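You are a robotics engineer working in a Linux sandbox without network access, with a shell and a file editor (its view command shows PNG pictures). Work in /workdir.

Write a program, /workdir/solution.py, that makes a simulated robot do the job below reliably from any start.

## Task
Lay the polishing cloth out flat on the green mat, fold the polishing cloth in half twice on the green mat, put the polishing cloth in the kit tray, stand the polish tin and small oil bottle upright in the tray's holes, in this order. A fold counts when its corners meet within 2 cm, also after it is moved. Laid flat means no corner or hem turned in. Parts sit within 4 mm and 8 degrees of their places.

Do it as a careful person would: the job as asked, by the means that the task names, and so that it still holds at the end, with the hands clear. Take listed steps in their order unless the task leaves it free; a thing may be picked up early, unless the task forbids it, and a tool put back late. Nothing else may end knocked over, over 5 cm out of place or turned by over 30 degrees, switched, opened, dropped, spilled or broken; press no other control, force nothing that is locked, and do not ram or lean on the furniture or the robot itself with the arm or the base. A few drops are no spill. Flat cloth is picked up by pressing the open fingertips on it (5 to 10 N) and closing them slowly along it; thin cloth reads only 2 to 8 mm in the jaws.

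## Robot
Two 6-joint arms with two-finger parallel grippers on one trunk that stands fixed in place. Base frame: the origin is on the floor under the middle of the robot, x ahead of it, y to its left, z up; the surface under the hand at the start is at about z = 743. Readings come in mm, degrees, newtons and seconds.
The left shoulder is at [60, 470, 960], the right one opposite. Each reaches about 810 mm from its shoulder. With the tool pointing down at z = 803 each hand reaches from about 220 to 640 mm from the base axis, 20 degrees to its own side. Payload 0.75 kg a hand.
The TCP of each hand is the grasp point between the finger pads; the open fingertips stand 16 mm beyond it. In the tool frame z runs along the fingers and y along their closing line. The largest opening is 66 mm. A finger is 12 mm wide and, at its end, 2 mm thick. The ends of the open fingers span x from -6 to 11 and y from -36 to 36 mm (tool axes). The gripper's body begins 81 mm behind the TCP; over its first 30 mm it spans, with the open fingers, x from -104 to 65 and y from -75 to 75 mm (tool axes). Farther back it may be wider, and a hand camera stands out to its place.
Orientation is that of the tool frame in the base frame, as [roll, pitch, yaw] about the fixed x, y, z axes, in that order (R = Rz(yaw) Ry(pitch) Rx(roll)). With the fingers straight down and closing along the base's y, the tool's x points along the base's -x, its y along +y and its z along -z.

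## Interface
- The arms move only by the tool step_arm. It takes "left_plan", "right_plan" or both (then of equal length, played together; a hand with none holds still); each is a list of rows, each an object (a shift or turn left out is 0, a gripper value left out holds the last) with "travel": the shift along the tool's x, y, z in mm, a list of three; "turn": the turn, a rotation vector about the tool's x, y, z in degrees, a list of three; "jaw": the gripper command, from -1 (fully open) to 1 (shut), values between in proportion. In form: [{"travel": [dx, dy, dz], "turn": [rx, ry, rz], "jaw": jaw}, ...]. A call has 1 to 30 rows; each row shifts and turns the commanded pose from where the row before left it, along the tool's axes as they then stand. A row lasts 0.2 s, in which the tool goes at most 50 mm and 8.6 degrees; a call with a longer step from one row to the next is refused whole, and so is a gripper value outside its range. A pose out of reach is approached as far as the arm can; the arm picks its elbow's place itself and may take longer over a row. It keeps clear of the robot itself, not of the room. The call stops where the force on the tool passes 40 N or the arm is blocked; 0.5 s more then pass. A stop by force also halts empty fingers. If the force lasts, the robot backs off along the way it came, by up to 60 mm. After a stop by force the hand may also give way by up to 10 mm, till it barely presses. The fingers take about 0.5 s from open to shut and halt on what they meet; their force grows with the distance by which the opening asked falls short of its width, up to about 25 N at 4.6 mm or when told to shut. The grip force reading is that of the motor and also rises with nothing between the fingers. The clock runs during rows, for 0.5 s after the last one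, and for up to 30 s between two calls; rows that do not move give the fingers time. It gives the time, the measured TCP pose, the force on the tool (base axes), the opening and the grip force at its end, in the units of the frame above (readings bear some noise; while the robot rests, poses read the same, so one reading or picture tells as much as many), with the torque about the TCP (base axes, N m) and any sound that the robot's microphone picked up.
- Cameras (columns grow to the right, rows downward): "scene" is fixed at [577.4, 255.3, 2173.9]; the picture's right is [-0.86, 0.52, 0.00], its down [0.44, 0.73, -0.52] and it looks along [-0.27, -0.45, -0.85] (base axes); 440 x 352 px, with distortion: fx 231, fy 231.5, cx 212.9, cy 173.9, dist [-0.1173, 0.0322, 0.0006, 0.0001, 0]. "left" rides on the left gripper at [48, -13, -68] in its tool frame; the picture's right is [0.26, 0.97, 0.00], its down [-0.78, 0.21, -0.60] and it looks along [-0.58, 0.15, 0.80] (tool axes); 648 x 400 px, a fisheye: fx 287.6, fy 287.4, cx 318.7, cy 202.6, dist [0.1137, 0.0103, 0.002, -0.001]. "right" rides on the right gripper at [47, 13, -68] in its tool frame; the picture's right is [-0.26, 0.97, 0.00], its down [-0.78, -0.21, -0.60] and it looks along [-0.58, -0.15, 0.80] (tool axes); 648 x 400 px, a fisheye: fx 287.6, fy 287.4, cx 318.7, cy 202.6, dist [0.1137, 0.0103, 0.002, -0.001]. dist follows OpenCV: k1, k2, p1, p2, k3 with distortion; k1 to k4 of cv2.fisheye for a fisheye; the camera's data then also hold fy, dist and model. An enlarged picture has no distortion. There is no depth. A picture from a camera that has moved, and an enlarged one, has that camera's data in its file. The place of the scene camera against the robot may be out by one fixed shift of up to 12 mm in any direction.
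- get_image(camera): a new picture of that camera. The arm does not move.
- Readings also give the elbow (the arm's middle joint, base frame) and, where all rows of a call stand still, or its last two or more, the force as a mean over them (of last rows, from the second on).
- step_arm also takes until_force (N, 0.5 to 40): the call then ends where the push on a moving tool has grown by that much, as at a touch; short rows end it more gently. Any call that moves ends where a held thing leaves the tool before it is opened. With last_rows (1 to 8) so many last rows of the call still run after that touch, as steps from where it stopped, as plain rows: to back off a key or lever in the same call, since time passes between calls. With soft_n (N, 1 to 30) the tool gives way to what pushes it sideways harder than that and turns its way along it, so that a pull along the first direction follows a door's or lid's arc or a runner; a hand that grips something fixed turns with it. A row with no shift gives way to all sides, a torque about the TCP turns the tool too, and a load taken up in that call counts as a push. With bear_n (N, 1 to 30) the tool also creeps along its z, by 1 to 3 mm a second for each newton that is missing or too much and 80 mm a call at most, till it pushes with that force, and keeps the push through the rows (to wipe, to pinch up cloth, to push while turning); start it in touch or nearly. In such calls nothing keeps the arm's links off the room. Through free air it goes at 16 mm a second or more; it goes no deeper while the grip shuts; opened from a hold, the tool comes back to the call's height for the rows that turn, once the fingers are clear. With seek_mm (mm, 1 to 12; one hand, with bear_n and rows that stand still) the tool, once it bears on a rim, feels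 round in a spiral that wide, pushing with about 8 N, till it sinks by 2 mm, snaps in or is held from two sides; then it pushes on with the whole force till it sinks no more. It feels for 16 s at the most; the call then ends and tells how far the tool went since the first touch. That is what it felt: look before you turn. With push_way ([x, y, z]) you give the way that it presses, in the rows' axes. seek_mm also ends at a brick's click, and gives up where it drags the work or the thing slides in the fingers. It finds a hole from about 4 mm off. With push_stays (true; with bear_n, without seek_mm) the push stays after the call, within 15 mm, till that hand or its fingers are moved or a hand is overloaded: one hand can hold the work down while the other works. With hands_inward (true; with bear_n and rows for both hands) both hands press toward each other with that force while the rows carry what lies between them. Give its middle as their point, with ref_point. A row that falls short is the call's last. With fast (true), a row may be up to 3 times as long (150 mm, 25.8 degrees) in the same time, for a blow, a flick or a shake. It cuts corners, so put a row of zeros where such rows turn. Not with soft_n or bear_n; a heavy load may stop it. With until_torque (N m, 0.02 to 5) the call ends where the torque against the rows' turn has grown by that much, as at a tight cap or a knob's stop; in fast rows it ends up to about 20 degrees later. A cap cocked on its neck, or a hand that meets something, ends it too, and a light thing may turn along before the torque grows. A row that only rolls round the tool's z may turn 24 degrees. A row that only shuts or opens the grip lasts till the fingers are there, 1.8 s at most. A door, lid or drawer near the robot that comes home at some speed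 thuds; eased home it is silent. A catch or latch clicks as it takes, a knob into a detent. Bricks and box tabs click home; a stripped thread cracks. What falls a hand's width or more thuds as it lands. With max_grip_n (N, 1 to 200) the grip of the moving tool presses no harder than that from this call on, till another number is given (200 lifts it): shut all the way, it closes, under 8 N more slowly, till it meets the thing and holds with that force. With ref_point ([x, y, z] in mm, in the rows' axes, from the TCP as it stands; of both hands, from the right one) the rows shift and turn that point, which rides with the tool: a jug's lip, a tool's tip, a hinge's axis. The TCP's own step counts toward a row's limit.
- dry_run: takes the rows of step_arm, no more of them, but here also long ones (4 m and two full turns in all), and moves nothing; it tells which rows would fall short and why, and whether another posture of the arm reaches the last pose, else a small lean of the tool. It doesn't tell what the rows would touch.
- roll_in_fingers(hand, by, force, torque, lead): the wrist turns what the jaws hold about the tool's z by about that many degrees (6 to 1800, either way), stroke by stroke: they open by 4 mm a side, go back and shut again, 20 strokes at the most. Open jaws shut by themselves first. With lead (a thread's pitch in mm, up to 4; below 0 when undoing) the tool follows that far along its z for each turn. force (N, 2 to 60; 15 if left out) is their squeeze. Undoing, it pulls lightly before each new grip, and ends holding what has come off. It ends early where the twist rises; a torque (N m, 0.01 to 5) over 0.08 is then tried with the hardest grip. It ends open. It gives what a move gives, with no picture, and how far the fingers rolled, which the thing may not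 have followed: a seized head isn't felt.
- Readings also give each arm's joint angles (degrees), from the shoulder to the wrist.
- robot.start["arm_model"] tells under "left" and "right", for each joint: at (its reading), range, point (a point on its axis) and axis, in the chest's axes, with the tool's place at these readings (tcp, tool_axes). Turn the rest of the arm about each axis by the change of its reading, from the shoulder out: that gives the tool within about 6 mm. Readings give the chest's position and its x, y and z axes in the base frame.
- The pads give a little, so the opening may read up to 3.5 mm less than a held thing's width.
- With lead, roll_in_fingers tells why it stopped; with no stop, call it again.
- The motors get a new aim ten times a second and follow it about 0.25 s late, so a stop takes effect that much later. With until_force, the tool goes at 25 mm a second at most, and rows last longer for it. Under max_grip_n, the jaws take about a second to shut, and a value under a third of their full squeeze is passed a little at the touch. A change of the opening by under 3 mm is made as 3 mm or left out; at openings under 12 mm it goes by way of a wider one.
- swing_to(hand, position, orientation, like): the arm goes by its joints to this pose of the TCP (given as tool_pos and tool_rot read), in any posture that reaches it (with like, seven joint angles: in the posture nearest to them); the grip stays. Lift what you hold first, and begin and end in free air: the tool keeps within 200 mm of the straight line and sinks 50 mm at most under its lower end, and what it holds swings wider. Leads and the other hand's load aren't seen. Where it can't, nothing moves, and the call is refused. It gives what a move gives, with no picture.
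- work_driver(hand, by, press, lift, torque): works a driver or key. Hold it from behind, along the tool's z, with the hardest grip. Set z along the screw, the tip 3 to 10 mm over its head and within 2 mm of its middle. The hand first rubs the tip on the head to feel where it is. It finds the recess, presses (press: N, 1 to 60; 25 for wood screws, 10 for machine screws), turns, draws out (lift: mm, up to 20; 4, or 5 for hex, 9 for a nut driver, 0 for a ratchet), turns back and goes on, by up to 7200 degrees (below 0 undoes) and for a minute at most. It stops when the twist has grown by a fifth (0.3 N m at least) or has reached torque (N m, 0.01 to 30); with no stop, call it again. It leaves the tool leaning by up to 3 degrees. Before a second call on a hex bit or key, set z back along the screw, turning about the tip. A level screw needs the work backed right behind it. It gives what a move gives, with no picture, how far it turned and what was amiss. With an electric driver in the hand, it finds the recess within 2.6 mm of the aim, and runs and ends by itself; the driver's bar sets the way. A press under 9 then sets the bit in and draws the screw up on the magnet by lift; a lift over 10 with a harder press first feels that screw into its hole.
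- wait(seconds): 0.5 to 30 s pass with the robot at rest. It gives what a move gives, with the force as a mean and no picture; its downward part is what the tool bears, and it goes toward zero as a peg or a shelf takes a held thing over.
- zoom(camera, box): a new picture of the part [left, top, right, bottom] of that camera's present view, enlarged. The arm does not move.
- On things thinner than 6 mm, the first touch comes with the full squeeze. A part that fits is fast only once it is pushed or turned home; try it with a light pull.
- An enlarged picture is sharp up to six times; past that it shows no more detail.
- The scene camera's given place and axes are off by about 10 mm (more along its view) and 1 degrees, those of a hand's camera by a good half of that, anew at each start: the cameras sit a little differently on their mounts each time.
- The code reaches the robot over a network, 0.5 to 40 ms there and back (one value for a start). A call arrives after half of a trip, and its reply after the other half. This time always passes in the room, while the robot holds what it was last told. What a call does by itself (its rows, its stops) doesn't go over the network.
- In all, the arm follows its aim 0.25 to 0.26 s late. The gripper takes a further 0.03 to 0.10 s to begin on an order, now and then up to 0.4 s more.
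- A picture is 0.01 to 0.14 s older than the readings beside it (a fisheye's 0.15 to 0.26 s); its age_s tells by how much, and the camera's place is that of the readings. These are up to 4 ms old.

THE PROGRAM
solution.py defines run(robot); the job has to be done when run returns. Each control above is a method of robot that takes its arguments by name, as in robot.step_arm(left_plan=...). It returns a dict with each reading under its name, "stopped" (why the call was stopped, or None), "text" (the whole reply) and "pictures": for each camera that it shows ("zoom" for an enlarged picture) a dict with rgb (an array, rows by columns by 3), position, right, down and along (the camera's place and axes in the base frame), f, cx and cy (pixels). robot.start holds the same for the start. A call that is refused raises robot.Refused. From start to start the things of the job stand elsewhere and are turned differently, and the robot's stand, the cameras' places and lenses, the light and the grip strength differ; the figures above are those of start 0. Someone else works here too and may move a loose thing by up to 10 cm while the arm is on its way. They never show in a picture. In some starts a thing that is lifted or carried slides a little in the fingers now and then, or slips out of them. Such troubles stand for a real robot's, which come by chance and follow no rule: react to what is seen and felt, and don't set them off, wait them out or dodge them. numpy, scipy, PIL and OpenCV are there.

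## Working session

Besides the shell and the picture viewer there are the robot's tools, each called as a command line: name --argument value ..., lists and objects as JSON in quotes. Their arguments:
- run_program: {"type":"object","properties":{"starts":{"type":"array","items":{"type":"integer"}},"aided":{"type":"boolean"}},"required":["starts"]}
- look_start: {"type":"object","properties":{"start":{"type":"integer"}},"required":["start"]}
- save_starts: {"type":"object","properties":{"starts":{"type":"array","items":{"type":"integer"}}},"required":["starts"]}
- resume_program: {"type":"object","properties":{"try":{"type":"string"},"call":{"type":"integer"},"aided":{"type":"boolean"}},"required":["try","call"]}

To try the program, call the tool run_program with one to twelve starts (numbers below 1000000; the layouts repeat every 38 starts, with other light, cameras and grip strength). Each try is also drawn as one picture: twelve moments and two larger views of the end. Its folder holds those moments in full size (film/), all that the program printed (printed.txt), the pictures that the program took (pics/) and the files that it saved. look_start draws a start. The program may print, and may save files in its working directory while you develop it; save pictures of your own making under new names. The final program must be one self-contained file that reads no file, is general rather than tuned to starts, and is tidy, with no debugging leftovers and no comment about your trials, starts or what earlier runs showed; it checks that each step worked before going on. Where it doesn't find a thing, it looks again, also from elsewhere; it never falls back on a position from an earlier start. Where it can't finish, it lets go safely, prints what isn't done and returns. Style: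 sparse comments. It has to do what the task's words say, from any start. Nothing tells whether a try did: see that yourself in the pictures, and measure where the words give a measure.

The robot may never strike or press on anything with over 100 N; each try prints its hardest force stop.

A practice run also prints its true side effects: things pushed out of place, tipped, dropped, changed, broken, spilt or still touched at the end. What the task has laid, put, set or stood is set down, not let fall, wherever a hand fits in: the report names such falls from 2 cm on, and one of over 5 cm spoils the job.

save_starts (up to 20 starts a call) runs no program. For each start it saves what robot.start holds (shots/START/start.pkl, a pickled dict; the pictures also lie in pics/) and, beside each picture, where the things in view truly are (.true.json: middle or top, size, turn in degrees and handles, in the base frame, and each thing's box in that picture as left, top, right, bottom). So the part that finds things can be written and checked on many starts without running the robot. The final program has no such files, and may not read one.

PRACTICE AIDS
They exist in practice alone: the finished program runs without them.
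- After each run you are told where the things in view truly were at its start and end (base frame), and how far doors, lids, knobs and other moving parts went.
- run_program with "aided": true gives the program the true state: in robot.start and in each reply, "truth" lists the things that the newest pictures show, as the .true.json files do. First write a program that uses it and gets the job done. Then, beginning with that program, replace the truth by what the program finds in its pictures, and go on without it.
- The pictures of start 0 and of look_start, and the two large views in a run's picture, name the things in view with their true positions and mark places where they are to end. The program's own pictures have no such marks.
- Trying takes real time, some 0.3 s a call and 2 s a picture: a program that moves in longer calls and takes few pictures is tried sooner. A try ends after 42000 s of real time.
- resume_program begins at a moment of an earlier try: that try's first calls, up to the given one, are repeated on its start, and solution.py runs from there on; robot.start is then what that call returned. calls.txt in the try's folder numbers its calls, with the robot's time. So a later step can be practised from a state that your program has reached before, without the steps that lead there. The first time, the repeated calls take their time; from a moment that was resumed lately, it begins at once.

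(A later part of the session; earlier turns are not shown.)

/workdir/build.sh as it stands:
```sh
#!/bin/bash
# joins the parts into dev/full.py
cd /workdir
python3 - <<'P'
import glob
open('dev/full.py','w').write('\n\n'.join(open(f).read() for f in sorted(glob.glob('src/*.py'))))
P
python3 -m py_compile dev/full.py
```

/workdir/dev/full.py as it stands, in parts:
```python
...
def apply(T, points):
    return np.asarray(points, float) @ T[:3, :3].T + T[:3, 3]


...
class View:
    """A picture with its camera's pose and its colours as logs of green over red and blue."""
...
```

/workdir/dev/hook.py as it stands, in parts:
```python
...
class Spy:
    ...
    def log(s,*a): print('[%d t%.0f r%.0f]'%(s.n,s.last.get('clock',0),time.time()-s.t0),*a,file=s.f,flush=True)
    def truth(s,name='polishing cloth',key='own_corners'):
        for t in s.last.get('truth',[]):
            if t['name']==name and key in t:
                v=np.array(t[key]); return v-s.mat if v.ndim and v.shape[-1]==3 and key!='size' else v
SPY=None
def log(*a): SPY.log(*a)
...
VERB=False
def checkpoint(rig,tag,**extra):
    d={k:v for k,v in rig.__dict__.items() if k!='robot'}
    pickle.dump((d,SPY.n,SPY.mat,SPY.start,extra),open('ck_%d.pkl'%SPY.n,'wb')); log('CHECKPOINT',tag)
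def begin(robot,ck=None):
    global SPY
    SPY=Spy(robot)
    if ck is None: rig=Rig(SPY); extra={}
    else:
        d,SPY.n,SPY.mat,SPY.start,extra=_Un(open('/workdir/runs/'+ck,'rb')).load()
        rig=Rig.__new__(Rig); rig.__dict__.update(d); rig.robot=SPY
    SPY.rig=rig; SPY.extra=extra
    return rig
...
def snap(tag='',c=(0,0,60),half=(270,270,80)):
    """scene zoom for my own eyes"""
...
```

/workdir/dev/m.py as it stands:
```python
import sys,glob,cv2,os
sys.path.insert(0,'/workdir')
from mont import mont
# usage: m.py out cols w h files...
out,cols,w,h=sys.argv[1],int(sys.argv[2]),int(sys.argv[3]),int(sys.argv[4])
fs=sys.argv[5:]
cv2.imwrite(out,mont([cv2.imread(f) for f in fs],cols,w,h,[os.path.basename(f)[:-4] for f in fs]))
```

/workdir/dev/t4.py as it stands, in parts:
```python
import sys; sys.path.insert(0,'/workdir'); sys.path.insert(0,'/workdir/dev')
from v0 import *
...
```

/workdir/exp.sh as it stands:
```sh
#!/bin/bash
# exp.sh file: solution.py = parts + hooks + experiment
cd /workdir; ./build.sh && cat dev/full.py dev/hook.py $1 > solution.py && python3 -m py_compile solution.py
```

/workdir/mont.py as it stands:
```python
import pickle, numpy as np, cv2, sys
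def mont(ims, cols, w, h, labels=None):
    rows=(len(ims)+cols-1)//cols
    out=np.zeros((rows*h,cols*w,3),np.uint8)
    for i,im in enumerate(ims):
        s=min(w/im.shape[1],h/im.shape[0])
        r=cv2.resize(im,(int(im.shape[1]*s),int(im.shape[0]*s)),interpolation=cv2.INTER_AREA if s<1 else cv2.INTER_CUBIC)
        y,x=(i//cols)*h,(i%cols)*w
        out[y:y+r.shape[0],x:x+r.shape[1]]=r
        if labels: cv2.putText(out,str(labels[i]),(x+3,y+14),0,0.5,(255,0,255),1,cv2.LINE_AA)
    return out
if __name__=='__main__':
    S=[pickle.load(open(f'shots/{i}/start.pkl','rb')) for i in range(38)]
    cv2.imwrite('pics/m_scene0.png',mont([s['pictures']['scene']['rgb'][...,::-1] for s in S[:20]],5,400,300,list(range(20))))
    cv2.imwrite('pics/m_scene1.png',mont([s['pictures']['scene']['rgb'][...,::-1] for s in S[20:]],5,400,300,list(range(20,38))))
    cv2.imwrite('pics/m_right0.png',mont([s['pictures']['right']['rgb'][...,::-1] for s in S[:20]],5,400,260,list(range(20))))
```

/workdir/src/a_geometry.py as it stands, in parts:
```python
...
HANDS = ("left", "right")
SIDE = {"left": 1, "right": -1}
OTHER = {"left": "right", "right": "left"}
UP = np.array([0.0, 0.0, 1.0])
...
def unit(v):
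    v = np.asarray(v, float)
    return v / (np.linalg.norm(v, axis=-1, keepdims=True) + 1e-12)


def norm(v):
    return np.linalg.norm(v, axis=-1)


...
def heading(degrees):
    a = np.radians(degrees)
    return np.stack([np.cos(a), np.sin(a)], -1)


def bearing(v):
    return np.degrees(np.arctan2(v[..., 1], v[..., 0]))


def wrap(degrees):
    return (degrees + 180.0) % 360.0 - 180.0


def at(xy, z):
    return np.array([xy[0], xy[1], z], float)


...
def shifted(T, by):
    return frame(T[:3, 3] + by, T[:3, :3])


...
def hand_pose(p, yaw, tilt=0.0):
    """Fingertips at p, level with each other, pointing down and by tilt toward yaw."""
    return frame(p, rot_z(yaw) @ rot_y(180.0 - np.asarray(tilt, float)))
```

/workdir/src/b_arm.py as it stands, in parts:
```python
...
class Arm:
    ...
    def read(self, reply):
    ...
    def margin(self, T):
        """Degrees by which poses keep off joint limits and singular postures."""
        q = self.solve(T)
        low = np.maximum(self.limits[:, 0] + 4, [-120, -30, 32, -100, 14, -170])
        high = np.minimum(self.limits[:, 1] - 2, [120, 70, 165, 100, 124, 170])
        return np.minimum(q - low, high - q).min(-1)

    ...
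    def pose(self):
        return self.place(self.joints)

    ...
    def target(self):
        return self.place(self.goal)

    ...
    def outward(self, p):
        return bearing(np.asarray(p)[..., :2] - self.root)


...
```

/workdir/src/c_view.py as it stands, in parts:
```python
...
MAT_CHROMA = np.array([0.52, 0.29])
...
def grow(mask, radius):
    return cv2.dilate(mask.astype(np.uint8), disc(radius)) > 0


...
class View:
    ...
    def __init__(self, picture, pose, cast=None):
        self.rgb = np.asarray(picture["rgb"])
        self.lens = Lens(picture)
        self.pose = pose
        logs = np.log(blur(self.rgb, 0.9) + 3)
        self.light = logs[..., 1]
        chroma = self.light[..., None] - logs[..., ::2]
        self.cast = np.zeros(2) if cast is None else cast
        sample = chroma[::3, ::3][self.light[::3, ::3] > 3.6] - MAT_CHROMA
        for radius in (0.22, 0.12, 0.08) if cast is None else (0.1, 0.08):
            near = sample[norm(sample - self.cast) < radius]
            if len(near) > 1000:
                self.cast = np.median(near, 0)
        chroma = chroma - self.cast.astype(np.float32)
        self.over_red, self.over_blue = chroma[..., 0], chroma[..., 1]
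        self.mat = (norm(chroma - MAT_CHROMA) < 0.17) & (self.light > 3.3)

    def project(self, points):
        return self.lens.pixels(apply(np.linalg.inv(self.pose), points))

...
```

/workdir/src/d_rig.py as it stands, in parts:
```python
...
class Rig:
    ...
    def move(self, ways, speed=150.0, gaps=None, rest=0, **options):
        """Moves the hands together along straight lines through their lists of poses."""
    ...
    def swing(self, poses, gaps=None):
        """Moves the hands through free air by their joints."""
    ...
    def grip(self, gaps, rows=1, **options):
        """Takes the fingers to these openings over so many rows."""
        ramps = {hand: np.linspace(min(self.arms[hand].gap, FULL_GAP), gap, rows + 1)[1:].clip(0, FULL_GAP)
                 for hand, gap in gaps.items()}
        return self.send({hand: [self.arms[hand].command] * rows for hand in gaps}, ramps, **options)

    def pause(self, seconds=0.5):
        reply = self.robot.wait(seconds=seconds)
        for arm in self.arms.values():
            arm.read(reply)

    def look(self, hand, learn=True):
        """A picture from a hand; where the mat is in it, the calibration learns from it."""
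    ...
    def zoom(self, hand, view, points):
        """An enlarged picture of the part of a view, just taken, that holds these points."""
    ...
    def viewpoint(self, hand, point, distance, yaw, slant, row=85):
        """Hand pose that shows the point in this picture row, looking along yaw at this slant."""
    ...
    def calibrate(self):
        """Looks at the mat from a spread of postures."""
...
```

View /workdir/pics/a.png

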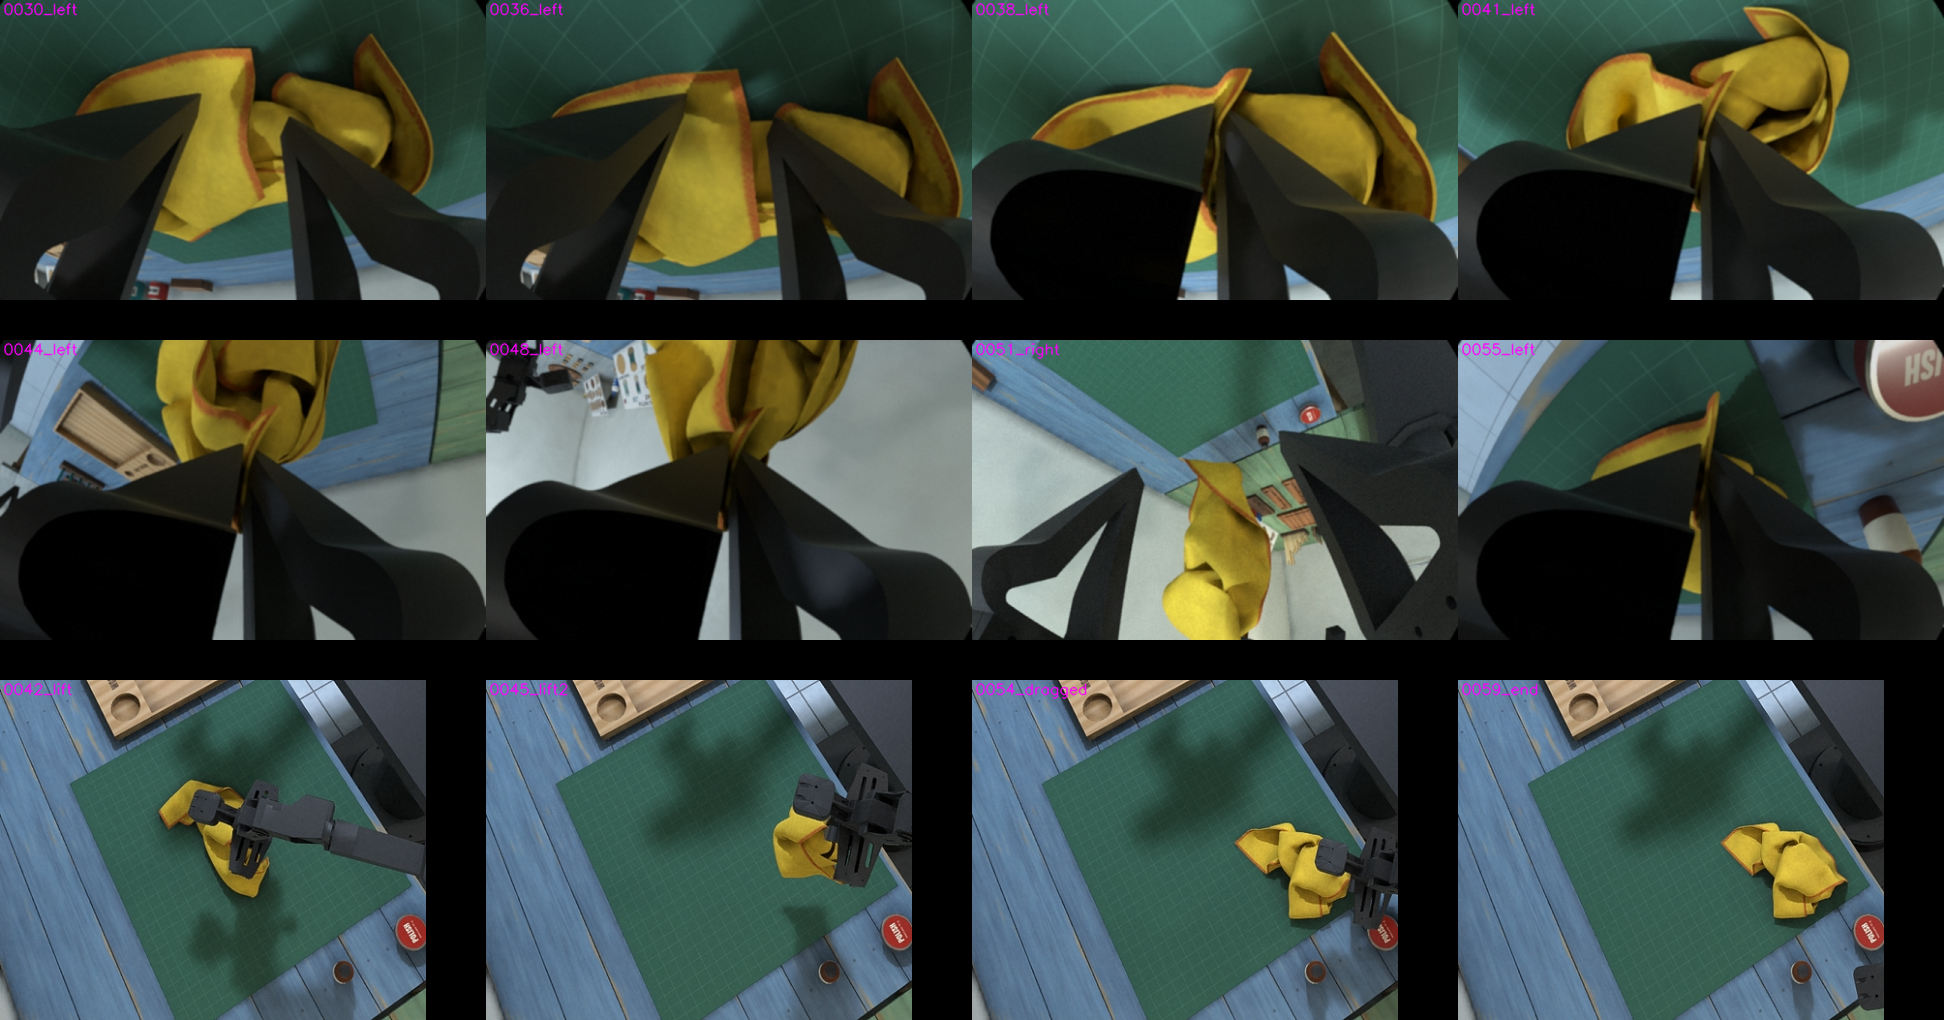

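```bash
cd /workdir && python3 - <<'E'
import re
s=open('src/c_view.py').read()
old=s[s.index("        self.cast = np.zeros(2) if cast is None else cast"):s.index("        chroma = chroma - self.cast")]
new='''        sample = chroma[::3, ::3][self.light[::3, ::3] > 3.6] - MAT_CHROMA
        if cast is None:
            green = sample[(np.abs(sample.sum(1)) < 0.24) & (np.abs(sample[:, 0] - sample[:, 1]) < 0.8)]
            cast = np.median(green, 0) if len(green) > 300 else np.zeros(2)
        self.cast = cast
        for radius in (0.12, 0.08):
            near = sample[norm(sample - self.cast) < radius]
            if len(near) > 1000:
                self.cast = np.median(near, 0)
'''
open('src/c_view.py','w').write(s.replace(old,new))
E
cat > dev/e1.py <<'E'
def home(rig,h):
    a=rig.arms[h]; p=at(a.root+[270,-SIDE[h]*110],260); return hand_pose(p,a.outward(p),0)
def best(rig,h,p,yaws,tilts=range(0,65,5)):
    for t in tilts:
        for y in yaws:
            T=hand_pose(p,y,t)
            if min(rig.arms[h].margin(T),rig.arms[h].margin(shifted(T,UP*50)),rig.arms[h].margin(shifted(T,UP*-8)))>0: return T
def over(rig,h,p,dist=430):
    a=rig.arms[h]
    o=rig.viewpoint(h,p,dist,a.outward(p),np.arange(20,70,2),row=130); return o[a.margin(o)>0][0]
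def survey(rig,p,half=170):
    rig.swing({h:over(rig,h,p) for h in HANDS},dict.fromkeys(HANDS,66)); V={}
    for h in HANDS:
        v=rig.look(h); V[h]=rig.zoom(h,v,p+np.c_[heading(np.arange(0,360,30))*half,np.zeros(12)])
    return V
def run(robot):
    global VERB; VERB=False
    rig=begin(robot); rig.calibrate()
    log('stand',rig.arms['left'].base[:3,3]+SPY.mat,*[a.errors for a in rig.arms.values()])
    V=survey(rig,at(SPY.truth(key='centre'),0)); C=SPY.truth(); checkpoint(rig,'cal')
    g=np.mgrid[-30:31:2,-30:31:2].reshape(2,-1).T; g=g[norm(g)<30]; opts=[]
    for c in C:
        m=np.ones(len(g),bool)
        for v in V.values():
            u=v.project(c+np.c_[g,np.zeros(len(g))]).astype(int).clip(0,647); m&=v.over_red[u[:,1],u[:,0]]<.1
        d=unit(g[m].mean(0)); p=at(c[:2]+d*14,0); h=min(HANDS,key=lambda h:norm(p[:2]-rig.arms[h].root))
        T=best(rig,h,p,[rig.arms[h].outward(p)])
        if T is not None: opts.append((m.mean(),h,T,d))
    f,h,T,d=min(opts,key=lambda o:o[0]); a=rig.arms[h]; p=T[:3,3]; y0=a.outward(p); log(f,h,p,'rel',wrap(bearing(d)-y0),'tilt',np.degrees(np.arccos(-T[2,2])))
    o=OTHER[h]
    rig.swing({h:shifted(T,UP*50),o:home(rig,o)},{h:32}); rig.look(h)
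    rig.move({h:shifted(T,UP*-5)},50,rest=2); log(a.pose[:3,3]-p,a.force)
    rig.look(h)
    rig.grip({h:0},6); log('gap',a.gap,a.force); rig.look(h)
    rig.move({h:[shifted(T,UP*50),hand_pose(at(a.root+heading(y0)*560,250),y0,50),hand_pose(at(a.root+heading(y0)*560,480),y0,60)]},150); rig.pause(1); log('gap',a.gap,a.force); rig.look(h); snap('lift3',(0,0,200),(270,270,300))
    checkpoint(rig,'hang')
    q=at(a.target[:2,3],200); b=rig.arms[o]; O=rig.viewpoint(o,q,330,b.outward(q),np.arange(80,30,-5),row=150); rig.swing({o:O[b.margin(O)>0][0]}); rig.look(o)
    rig.swing({o:home(rig,o)})
    e=np.array([-130,SIDE[h]*180.]); s=e+unit(np.array([50,0])-e)*330
    rig.move({h:[hand_pose(at(a.root+unit(s-a.root)*700,390),a.outward(s),72),best(rig,h,at(e,25),[a.outward(e)],[20,10,0,30,40])]},150); snap('dragged'); rig.look(h)
    q=at(SPY.truth(key='centre'),0); rig.swing({o:over(rig,o,q)}); v=rig.look(o); rig.zoom(o,v,q+np.c_[heading(np.arange(0,360,30))*200,np.zeros(12)]); checkpoint(rig,'dragged')
E
./exp.sh dev/e1.py
```

```text
(no output)
```

run_program --starts '[0,9,11,7,14,16]' --aided true

```text
start 0: the program ran to its end; ended at 61 s after 45 calls; force stops 0; side effects: care cloth is still touched; picture: runs/007_start0/film.png
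truly, at the start (base frame, mm): polishing cloth middle [527.0, -31.0, 758.0], its own corners [[487.0, 74.0, 751.0], [524.0, -35.0, 744.0], [611.0, -105.0, 747.0], [472.0, 26.0, 749.0]], 24% lying open; green mat top [493.0, -19.0, 743.0], turned -90.0 degrees; kit tray top [414.0, -404.0, 745.0], turned -90.0 degrees; polish tin middle [313.0, 280.0, 754.0], turned -92.0 degrees; small oil bottle middle [448.0, 271.0, 777.0], turned 172.0 degrees; kit tray middle [453.0, -404.0, 755.0], turned -90.0 degrees
truly, at the end (base frame, mm): polishing cloth middle [483.0, -85.0, 753.0], its own corners [[489.0, -131.0, 744.0], [505.0, 17.0, 763.0], [370.0, -192.0, 779.0], [561.0, -51.0, 758.0]], 28% lying open; green mat top [493.0, -19.0, 743.0], turned -90.0 degrees; kit tray top [414.0, -404.0, 745.0], turned -90.0 degrees; polish tin middle [313.0, 280.0, 754.0], turned -92.0 degrees; small oil bottle middle [448.0, 271.0, 777.0], turned 172.0 degrees; kit tray middle [453.0, -404.0, 755.0], turned -90.0 degrees

start 9: the program ran to its end; ended at 66 s after 45 calls; force stops 0; side effects: care cloth is still touched; picture: runs/007_start9/film.png
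truly, at the start (base frame, mm): polishing cloth middle [453.0, 56.0, 759.0], its own corners [[372.0, 121.0, 744.0], [456.0, 43.0, 744.0], [599.0, 23.0, 753.0], [383.0, 73.0, 768.0]], 25% lying open; green mat top [443.0, 31.0, 743.0], turned -90.0 degrees; kit tray top [364.0, -354.0, 745.0], turned -90.0 degrees; polish tin middle [422.0, 354.0, 754.0], turned -35.0 degrees; small oil bottle middle [260.0, 338.0, 777.0], turned 52.0 degrees; kit tray middle [403.0, -354.0, 755.0], turned -90.0 degrees
truly, at the end (base frame, mm): polishing cloth middle [426.0, 61.0, 751.0], its own corners [[497.0, 3.0, 744.0], [449.0, 63.0, 745.0], [329.0, 205.0, 768.0], [569.0, 73.0, 744.0]], 42% lying open; green mat top [443.0, 31.0, 743.0], turned -90.0 degrees; kit tray top [364.0, -354.0, 745.0], turned -90.0 degrees; polish tin middle [422.0, 354.0, 754.0], turned -35.0 degrees; small oil bottle middle [260.0, 338.0, 777.0], turned 52.0 degrees

start 11: the program ran to its end; ended at 64 s after 47 calls; force stops 1, the hardest at 40 N; side effects: care cloth is still touched; picture: runs/007_start11/film.png
truly, at the start (base frame, mm): polishing cloth middle [401.0, -46.0, 757.0], its own corners [[327.0, 48.0, 744.0], [412.0, -49.0, 744.0], [512.0, -138.0, 744.0], [331.0, -57.0, 744.0]], 27% lying open; green mat top [393.0, 31.0, 743.0], turned -90.0 degrees; kit tray top [314.0, -354.0, 745.0], turned -90.0 degrees; polish tin middle [355.0, 324.0, 754.0], turned 81.0 degrees; small oil bottle middle [434.0, 327.0, 777.0], turned 94.0 degrees; kit tray middle [353.0, -354.0, 755.0], turned -90.0 degrees
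truly, at the end (base frame, mm): polishing cloth middle [354.0, 111.0, 757.0], its own corners [[241.0, 179.0, 745.0], [344.0, 117.0, 744.0], [473.0, 23.0, 749.0], [433.0, 4.0, 759.0]], 27% lying open; green mat top [393.0, 31.0, 743.0], turned -90.0 degrees; kit tray top [314.0, -354.0, 745.0], turned -90.0 degrees; polish tin middle [355.0, 324.0, 754.0], turned 81.0 degrees; small oil bottle middle [434.0, 327.0, 777.0], turned 94.0 degrees

start 7: the program ran to its end; ended at 58 s after 47 calls; force stops 0; side effects: care cloth is still touched; picture: runs/007_start7/film.png
truly, at the start (base frame, mm): polishing cloth middle [419.0, -140.0, 759.0], its own corners [[383.0, -40.0, 744.0], [418.0, -135.0, 744.0], [520.0, -235.0, 744.0], [349.0, -121.0, 744.0]], 27% lying open; green mat top [393.0, -69.0, 743.0], turned -90.0 degrees; kit tray top [314.0, -454.0, 745.0], turned -90.0 degrees; polish tin middle [251.0, 242.0, 754.0], turned 137.0 degrees; small oil bottle middle [504.0, 246.0, 777.0], turned 69.0 degrees; kit tray middle [353.0, -454.0, 755.0], turned -90.0 degrees
truly, at the end (base frame, mm): polishing cloth middle [405.0, -127.0, 753.0], its own corners [[288.0, -197.0, 759.0], [510.0, -71.0, 745.0], [534.0, 6.0, 769.0], [323.0, -174.0, 744.0]], 36% lying open; green mat top [393.0, -69.0, 743.0], turned -90.0 degrees; kit tray top [314.0, -454.0, 745.0], turned -90.0 degrees; polish tin middle [251.0, 242.0, 754.0], turned 137.0 degrees; small oil bottle middle [504.0, 246.0, 777.0], turned 69.0 degrees; kit tray middle [353.0, -454.0, 755.0], turned -90.0 degrees

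start 14: the program ran to its end; ended at 58 s after 45 calls; force stops 1, the hardest at 46 N; side effects: none; picture: runs/007_start14/film.png
truly, at the start (base frame, mm): polishing cloth middle [422.0, -79.0, 758.0], its own corners [[333.0, -19.0, 744.0], [397.0, -102.0, 744.0], [575.0, -129.0, 744.0], [355.0, -93.0, 744.0]], 25% lying open; green mat top [393.0, -19.0, 743.0], turned -90.0 degrees; kit tray top [314.0, -404.0, 745.0], turned -90.0 degrees; polish tin middle [271.0, 295.0, 754.0], turned -60.0 degrees; small oil bottle middle [562.0, 282.0, 777.0], turned 4.0 degrees; kit tray middle [353.0, -404.0, 755.0], turned -90.0 degrees
truly, at the end (base frame, mm): polishing cloth middle [422.0, -79.0, 758.0], its own corners [[333.0, -19.0, 744.0], [397.0, -102.0, 744.0], [575.0, -129.0, 744.0], [354.0, -91.0, 744.0]], 25% lying open; green mat top [393.0, -19.0, 743.0], turned -90.0 degrees; kit tray top [314.0, -404.0, 745.0], turned -90.0 degrees; polish tin middle [271.0, 295.0, 754.0], turned -60.0 degrees; small oil bottle middle [562.0, 282.0, 777.0], turned 4.0 degrees; kit tray middle [353.0, -404.0, 755.0], turned -90.0 degrees

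start 16: the program ran to its end; ended at 59 s after 45 calls; force stops 0; side effects: care cloth is still touched; picture: runs/007_start16/film.png
truly, at the start (base frame, mm): polishing cloth middle [443.0, 25.0, 761.0], its own corners [[367.0, 85.0, 744.0], [463.0, 30.0, 744.0], [580.0, -40.0, 744.0], [365.0, 17.0, 748.0]], 22% lying open; green mat top [443.0, 31.0, 743.0], turned -90.0 degrees; kit tray top [364.0, -354.0, 745.0], turned -90.0 degrees; polish tin middle [292.0, 325.0, 754.0], turned -73.0 degrees; small oil bottle middle [375.0, 319.0, 777.0], turned 29.0 degrees; kit tray middle [403.0, -354.0, 755.0], turned -90.0 degrees
truly, at the end (base frame, mm): polishing cloth middle [426.0, -28.0, 757.0], its own corners [[495.0, -5.0, 746.0], [524.0, 0.0, 744.0], [318.0, -145.0, 765.0], [513.0, -45.0, 746.0]], 31% lying open; green mat top [443.0, 31.0, 743.0], turned -90.0 degrees; kit tray top [364.0, -354.0, 745.0], turned -90.0 degrees; polish tin middle [292.0, 325.0, 754.0], turned -73.0 degrees; small oil bottle middle [375.0, 319.0, 777.0], turned 29.0 degrees; kit tray middle [403.0, -354.0, 755.0], turned -90.0 degrees
```

```bash
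cd /workdir; for d in runs/007_*; do echo $d; grep -v "look\|CHECK\|stand" $d/log.txt | cut -c1-160; done
```

```text
runs/007_start0
[26 t28 r29] 0.13916786226685796 right [104.8 -90.7   0. ] rel 165.94215149705798 tilt 20.00000000000001
[29 t34 r37] [3.6 3.2 4.1] [-10.1  -6.1   9.3]
[31 t42 r67] gap 2.2 [-4.  -2.7  7.8]
[34 t48 r85] gap 2.2 [-4.9 -4.1 -4.8]
[36 t48 r86] snap lift3 [[5, -154, 32], [12, -97, 175], [29, -142, 491], [40, -198, 185]] 0.11 gaps [66.0, 2.2]
[41 t58 r116] snap dragged [[-4, -112, 1], [12, 36, 20], [-123, -172, 38], [68, -31, 15]] 0.28 gaps [66.0, 2.2]
runs/007_start11
[28 t29 r31] 0.24103299856527977 left [-52.3  19.7   0. ] rel 67.3493774042941 tilt 0.0
[29 t30 r32] STOP stopped in row 3 (right hand): the force on the tool passed its limit at 40 N (the readings are from after the stop); the commanded pose is no
[31 t37 r40] [ 1.7 -7.5  5. ] [-0.2 -0.5  2.3]
[33 t45 r65] gap 1.6 [-1.1  1.3  1.9]
[36 t51 r83] gap 1.6 [-4.   7.2 -6.5]
[38 t51 r84] snap lift3 [[-61, -20, 424], [-29, -24, 328], [-14, -17, 183], [-63, -74, 285]] 0.09 gaps [1.6, 66.0]
[43 t61 r114] snap dragged [[-152, 148, 2], [-49, 86, 1], [80, -8, 6], [40, -27, 16]] 0.27 gaps [1.6, 66.0]
runs/007_start14
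[26 t28 r28] 0.2769010043041607 right [-24.6 -78.    0. ] rel -67.25437796623137 tilt 0.0
[27 t29 r29] STOP stopped in row 4 (left hand): the force on the tool passed its limit at 46 N (the readings are from after the stop); the commanded pose is now
[29 t36 r34] [5.5 2.5 2.6] [-4.6 -6.2  2.3]
[31 t38 r42] gap 0.0 [-3.4 -4.6  1.9]
[34 t44 r47] gap 0.0 [-5.3 -5.5 -5.5]
[36 t44 r48] snap lift3 [[-60, 0, 1], [4, -83, 1], [182, -110, 1], [-39, -72, 1]] 0.25 gaps [65.9, 0.0]
[41 t55 r55] snap dragged [[-60, 0, 1], [4, -83, 1], [182, -110, 1], [-39, -72, 1]] 0.25 gaps [65.9, 0.0]
runs/007_start16
[26 t28 r29] 0.20229555236728838 right [123.  -70.4   0. ] rel 137.59627035898177 tilt 25.000000000000004
[29 t33 r34] [3.8 5.3 5.3] [-5.5 -4.   8.8]
[31 t40 r55] gap 2.9 [-8.  -5.5  9.2]
[34 t46 r72] gap 2.6 [-5.6 -3.5 -4.7]
[36 t46 r73] snap lift3 [[5, -116, 30], [91, -113, 177], [48, -135, 478], [109, -133, 181]] 0.11 gaps [65.9, 2.6]
[41 t56 r100] snap dragged [[52, -36, 3], [81, -31, 1], [-125, -176, 22], [71, -76, 3]] 0.31 gaps [65.9, 2.6]
runs/007_start7
[28 t29 r31] 0.24390243902439024 right [ 3.6 32.3  0. ] rel -39.04576200503078 tilt 0.0
[31 t35 r43] [ 5.4 -0.1  4.1] [-1.2 -2.1 12.8]
[33 t37 r58] gap 1.5 [-1.4 -3.8 13.3]
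[36 t43 r78] gap 1.5 [-4.  -7.  -5.8]
[38 t43 r80] snap lift3 [[-30, 55, 470], [58, 81, 179], [-21, 45, 74], [59, 89, 245]] 0.09 gaps [66.1, 1.5]
[43 t55 r111] snap dragged [[-105, -127, 17], [117, -2, 3], [140, 76, 26], [-70, -105, 1]] 0.36 gaps [66.1, 1.5]
runs/007_start9
[26 t28 r29] 0.16355810616929697 left [143.1 -13.5   0. ] rel -116.41538228711659 tilt 34.999999999999986
[29 t33 r37] [ 4.2 -5.9  6.8] [-9.5  7.8  8.9]
[31 t46 r84] gap 2.1 [-1.1  0.3  6.8]
[34 t52 r101] gap 2.1 [-6.5  5.  -6.1]
[36 t52 r102] snap lift3 [[-12, 49, 29], [21, 167, 192], [50, 65, 483], [90, 50, 162]] 0.12 gaps [2.1, 66.0]
[41 t63 r130] snap dragged [[54, -28, 1], [6, 32, 2], [-113, 174, 25], [126, 41, 1]] 0.42 gaps [2.1, 66.0]
```

```bash
cd /workdir; F=""; for s in 0 9 16; do F="$F $(ls runs/007_start$s/v/*.png | tail -n 8 | sed -n '2,3p;5p;8p')"; done; python3 dev/m.py pics/a.png 4 486 400 $F
```

```text
(no output)
```

View /workdir/pics/a.png

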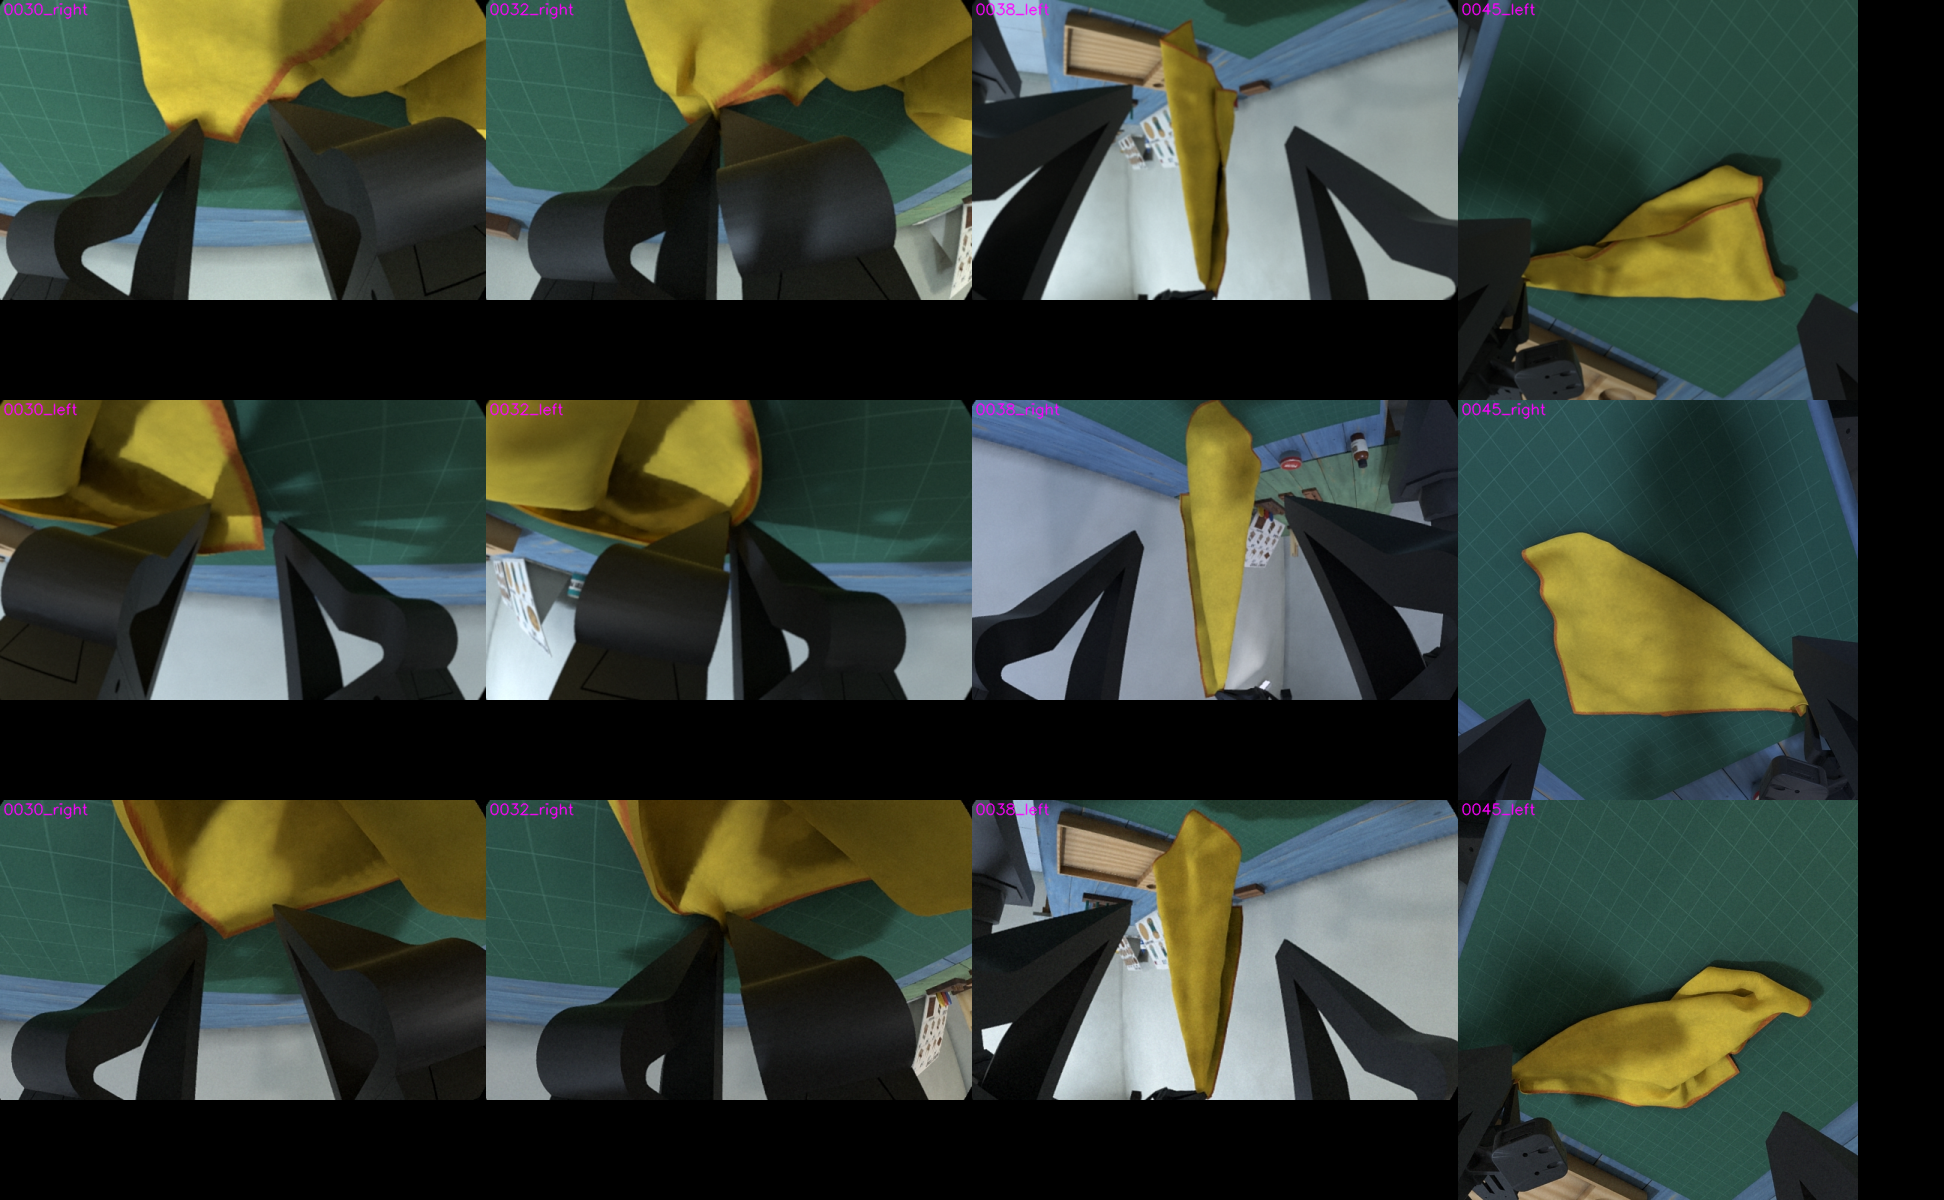

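```bash
cd /workdir; cat > dev/off.py <<'E'
import sys,glob,pickle,os,time
sys.path.insert(0,'/workdir'); sys.path.insert(0,'/workdir/dev')
from full import *
from mont import mont
np.set_printoptions(precision=2,suppress=True,linewidth=190)
def load(f):
    f=f[:-4]; d=pickle.load(open(f+'.pkl','rb')); p=dict(d['p']); p['rgb']=cv2.imread(f+'.png')[...,::-1].copy()
    v=View(p,d['pose'],d['cast']); v.meta=d; v.name=f.split('/')[-3].replace('start','')+'/'+f.split('/')[-1]; return v
def meta(f): return pickle.load(open(f[:-4]+'.pkl','rb'))
def files(pat,kind=None,fn=None):
    return [f for f in sorted(glob.glob('/workdir/runs/'+pat+'/v/*.pkl')) if (kind is None or meta(f)['kind']==kind) and (fn is None or fn in meta(f)['stack'])]
def truth(v,name='polishing cloth',key='own_corners'):
    for t in v.meta['truth'] or []:
        if t['name']==name and key in t:
            x=np.array(t[key]); return x-v.meta['mat'] if x.ndim and x.shape[-1]==3 else x
def line(im,v,a,b,col,n=60):
    for u in v.project(np.linspace(a,b,n)): cv2.circle(im,(int(u[0]),int(u[1])),1,col,-1)
def show(ims,cols,w,h,labels=None,name='a'): cv2.imwrite('/workdir/pics/%s.png'%name,mont(ims,cols,w,h,labels))
E
cat > dev/t5.py <<'E'
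from off import *
ims=[]
F=files('007_start7','look')
for f in [F[2],F[3],F[6],F[7],F[10],F[11]]:
    v=load(f); im=v.rgb[...,::-1].copy(); m=v.meta['mat']; im=(255*(im/255.)**.6).astype(np.uint8)
    for x,z,c in [(160,833,(0,0,255)),(200,833,(0,255,0)),(160,780,(255,0,0))]:
        line(im,v,np.array([x,-600,z])-m,np.array([x,600,z])-m,c,100)
    ims.append(im)
for f in [files('007_start0','look')[-1],files('007_start16','look')[-1],files('007_start9','look')[-1]]:
    v=load(f); im=v.rgb[...,::-1].copy(); im=(255*(im/255.)**.5).astype(np.uint8); T=v.meta['arms'][OTHER[v.meta['hand']]][0]
    for p,r in [((0,0,-16),20),((0,0,-61),40),((0,45,-116),42),((0,-45,-116),42),((0,0,-166),45),((0,0,-216),45),((-75,0,-120),42),((40,0,-100),30)]:
        P=apply(T,p); d=unit(P-v.pose[:3,3]); a=unit(np.cross(d,UP)); b=np.cross(d,a); h=heading(np.arange(0,360,10))
        for u in v.project(P+r*(h[:,:1]*a+h[:,1:]*b)): cv2.circle(im,(int(u[0]),int(u[1])),1,(0,0,255),-1)
    ims.append(im)
show(ims,3,648,400)
E
cd dev; python3 t5.py
```

```text
(no output)
```

View /workdir/pics/a.png

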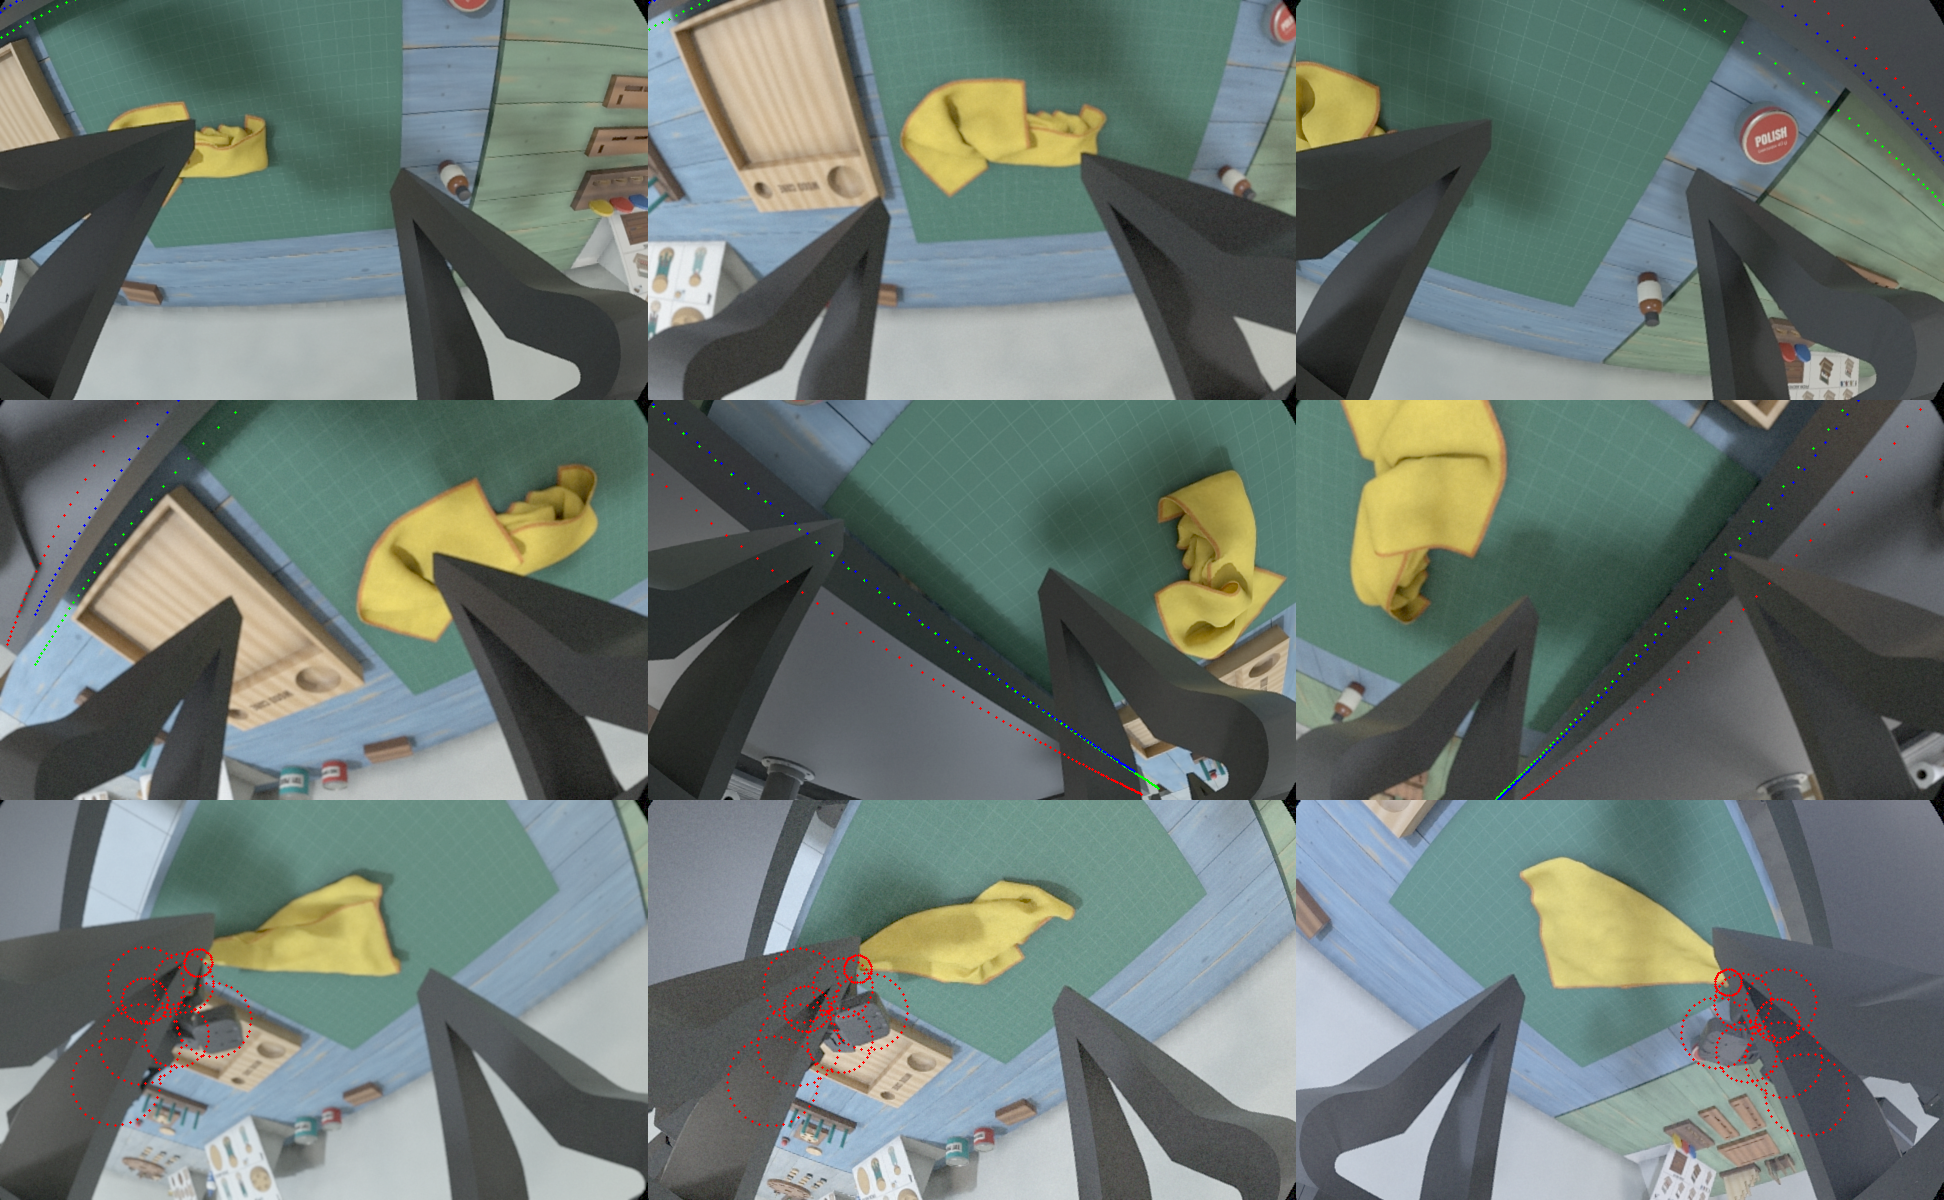

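```bash
cd /workdir; cat > src/e_clothsight.py <<'E'
# ---------------------------------------------------------------- seeing the cloth

class ClothMap:
    """A view laid onto the mat's plane at 1 mm a pixel, with the cloth and its hem marked."""

    HALF = 360
    LEVEL = 2.0

    def __init__(self, view, centre=(0, 0)):
        self.view = view
        self.origin = np.round(centre[:2]) - self.HALF
        places = np.moveaxis(np.mgrid[:2 * self.HALF, :2 * self.HALF], 0, -1) + self.origin
        pixels = view.project(np.dstack([places, np.full(places.shape[:2], self.LEVEL)])).astype(np.float32)
        layers = np.dstack([view.over_red, view.over_blue, view.light]).astype(np.float32)
        self.over_red, self.over_blue, self.light = cv2.split(cv2.remap(layers, pixels, None, cv2.INTER_LINEAR))
        warm = (self.over_blue - self.over_red > 0.72) & (self.over_red < 0.1) & (self.light > 2.9)
        yellow = warm & (self.over_blue > 0.85) & (self.over_red > -0.35)
        labels, count = ndimage.label(warm)
        votes = np.bincount(labels[yellow], minlength=count + 1)
        self.cloth = (votes > max(150, 0.02 * votes.max()))[labels]
        self.area = self.cloth.sum()
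        redness = -self.over_red / np.maximum(self.over_blue - self.over_red, 0.5)
        self.redness = redness - (np.median(redness[self.cloth]) if self.area else 0)
        self.hem = np.clip((self.redness - 0.05) / 0.12, 0, 1) * grow(self.cloth, 1)

    def sample(self, layer, points):
        index = np.moveaxis(np.asarray(points) - self.origin, -1, 0)
        return ndimage.map_coordinates(np.asarray(layer, np.float32), index, order=1)

    def points(self):
        return np.argwhere(self.cloth) + self.origin
E
./build.sh; cat > dev/t6.py <<'E'
from off import *
ims=[]
for f in files('007_*','zoom')[1::3]+files('007_*','zoom')[2::6]:
    v=load(f); c=truth(v,key='centre'); t=time.time(); M=ClothMap(v,c); 
    g=np.moveaxis(np.mgrid[:720,:720],0,-1)+M.origin
    im=cv2.remap(v.rgb,v.project(np.dstack([g,np.full((720,720),2.)])).astype(np.float32),None,1)[...,::-1]
    r=np.dstack([M.cloth*90,M.hem*0+M.cloth*(M.redness*600).clip(0,255),M.cloth*(M.redness*1200).clip(0,255)]).astype(np.uint8)
    ims+=[im[200:520,200:520][::-1,::-1],r[200:520,200:520][::-1,::-1]]
show(ims,6,330,330)
E
cd dev; python3 t6.py
```

```text
(no output)
```

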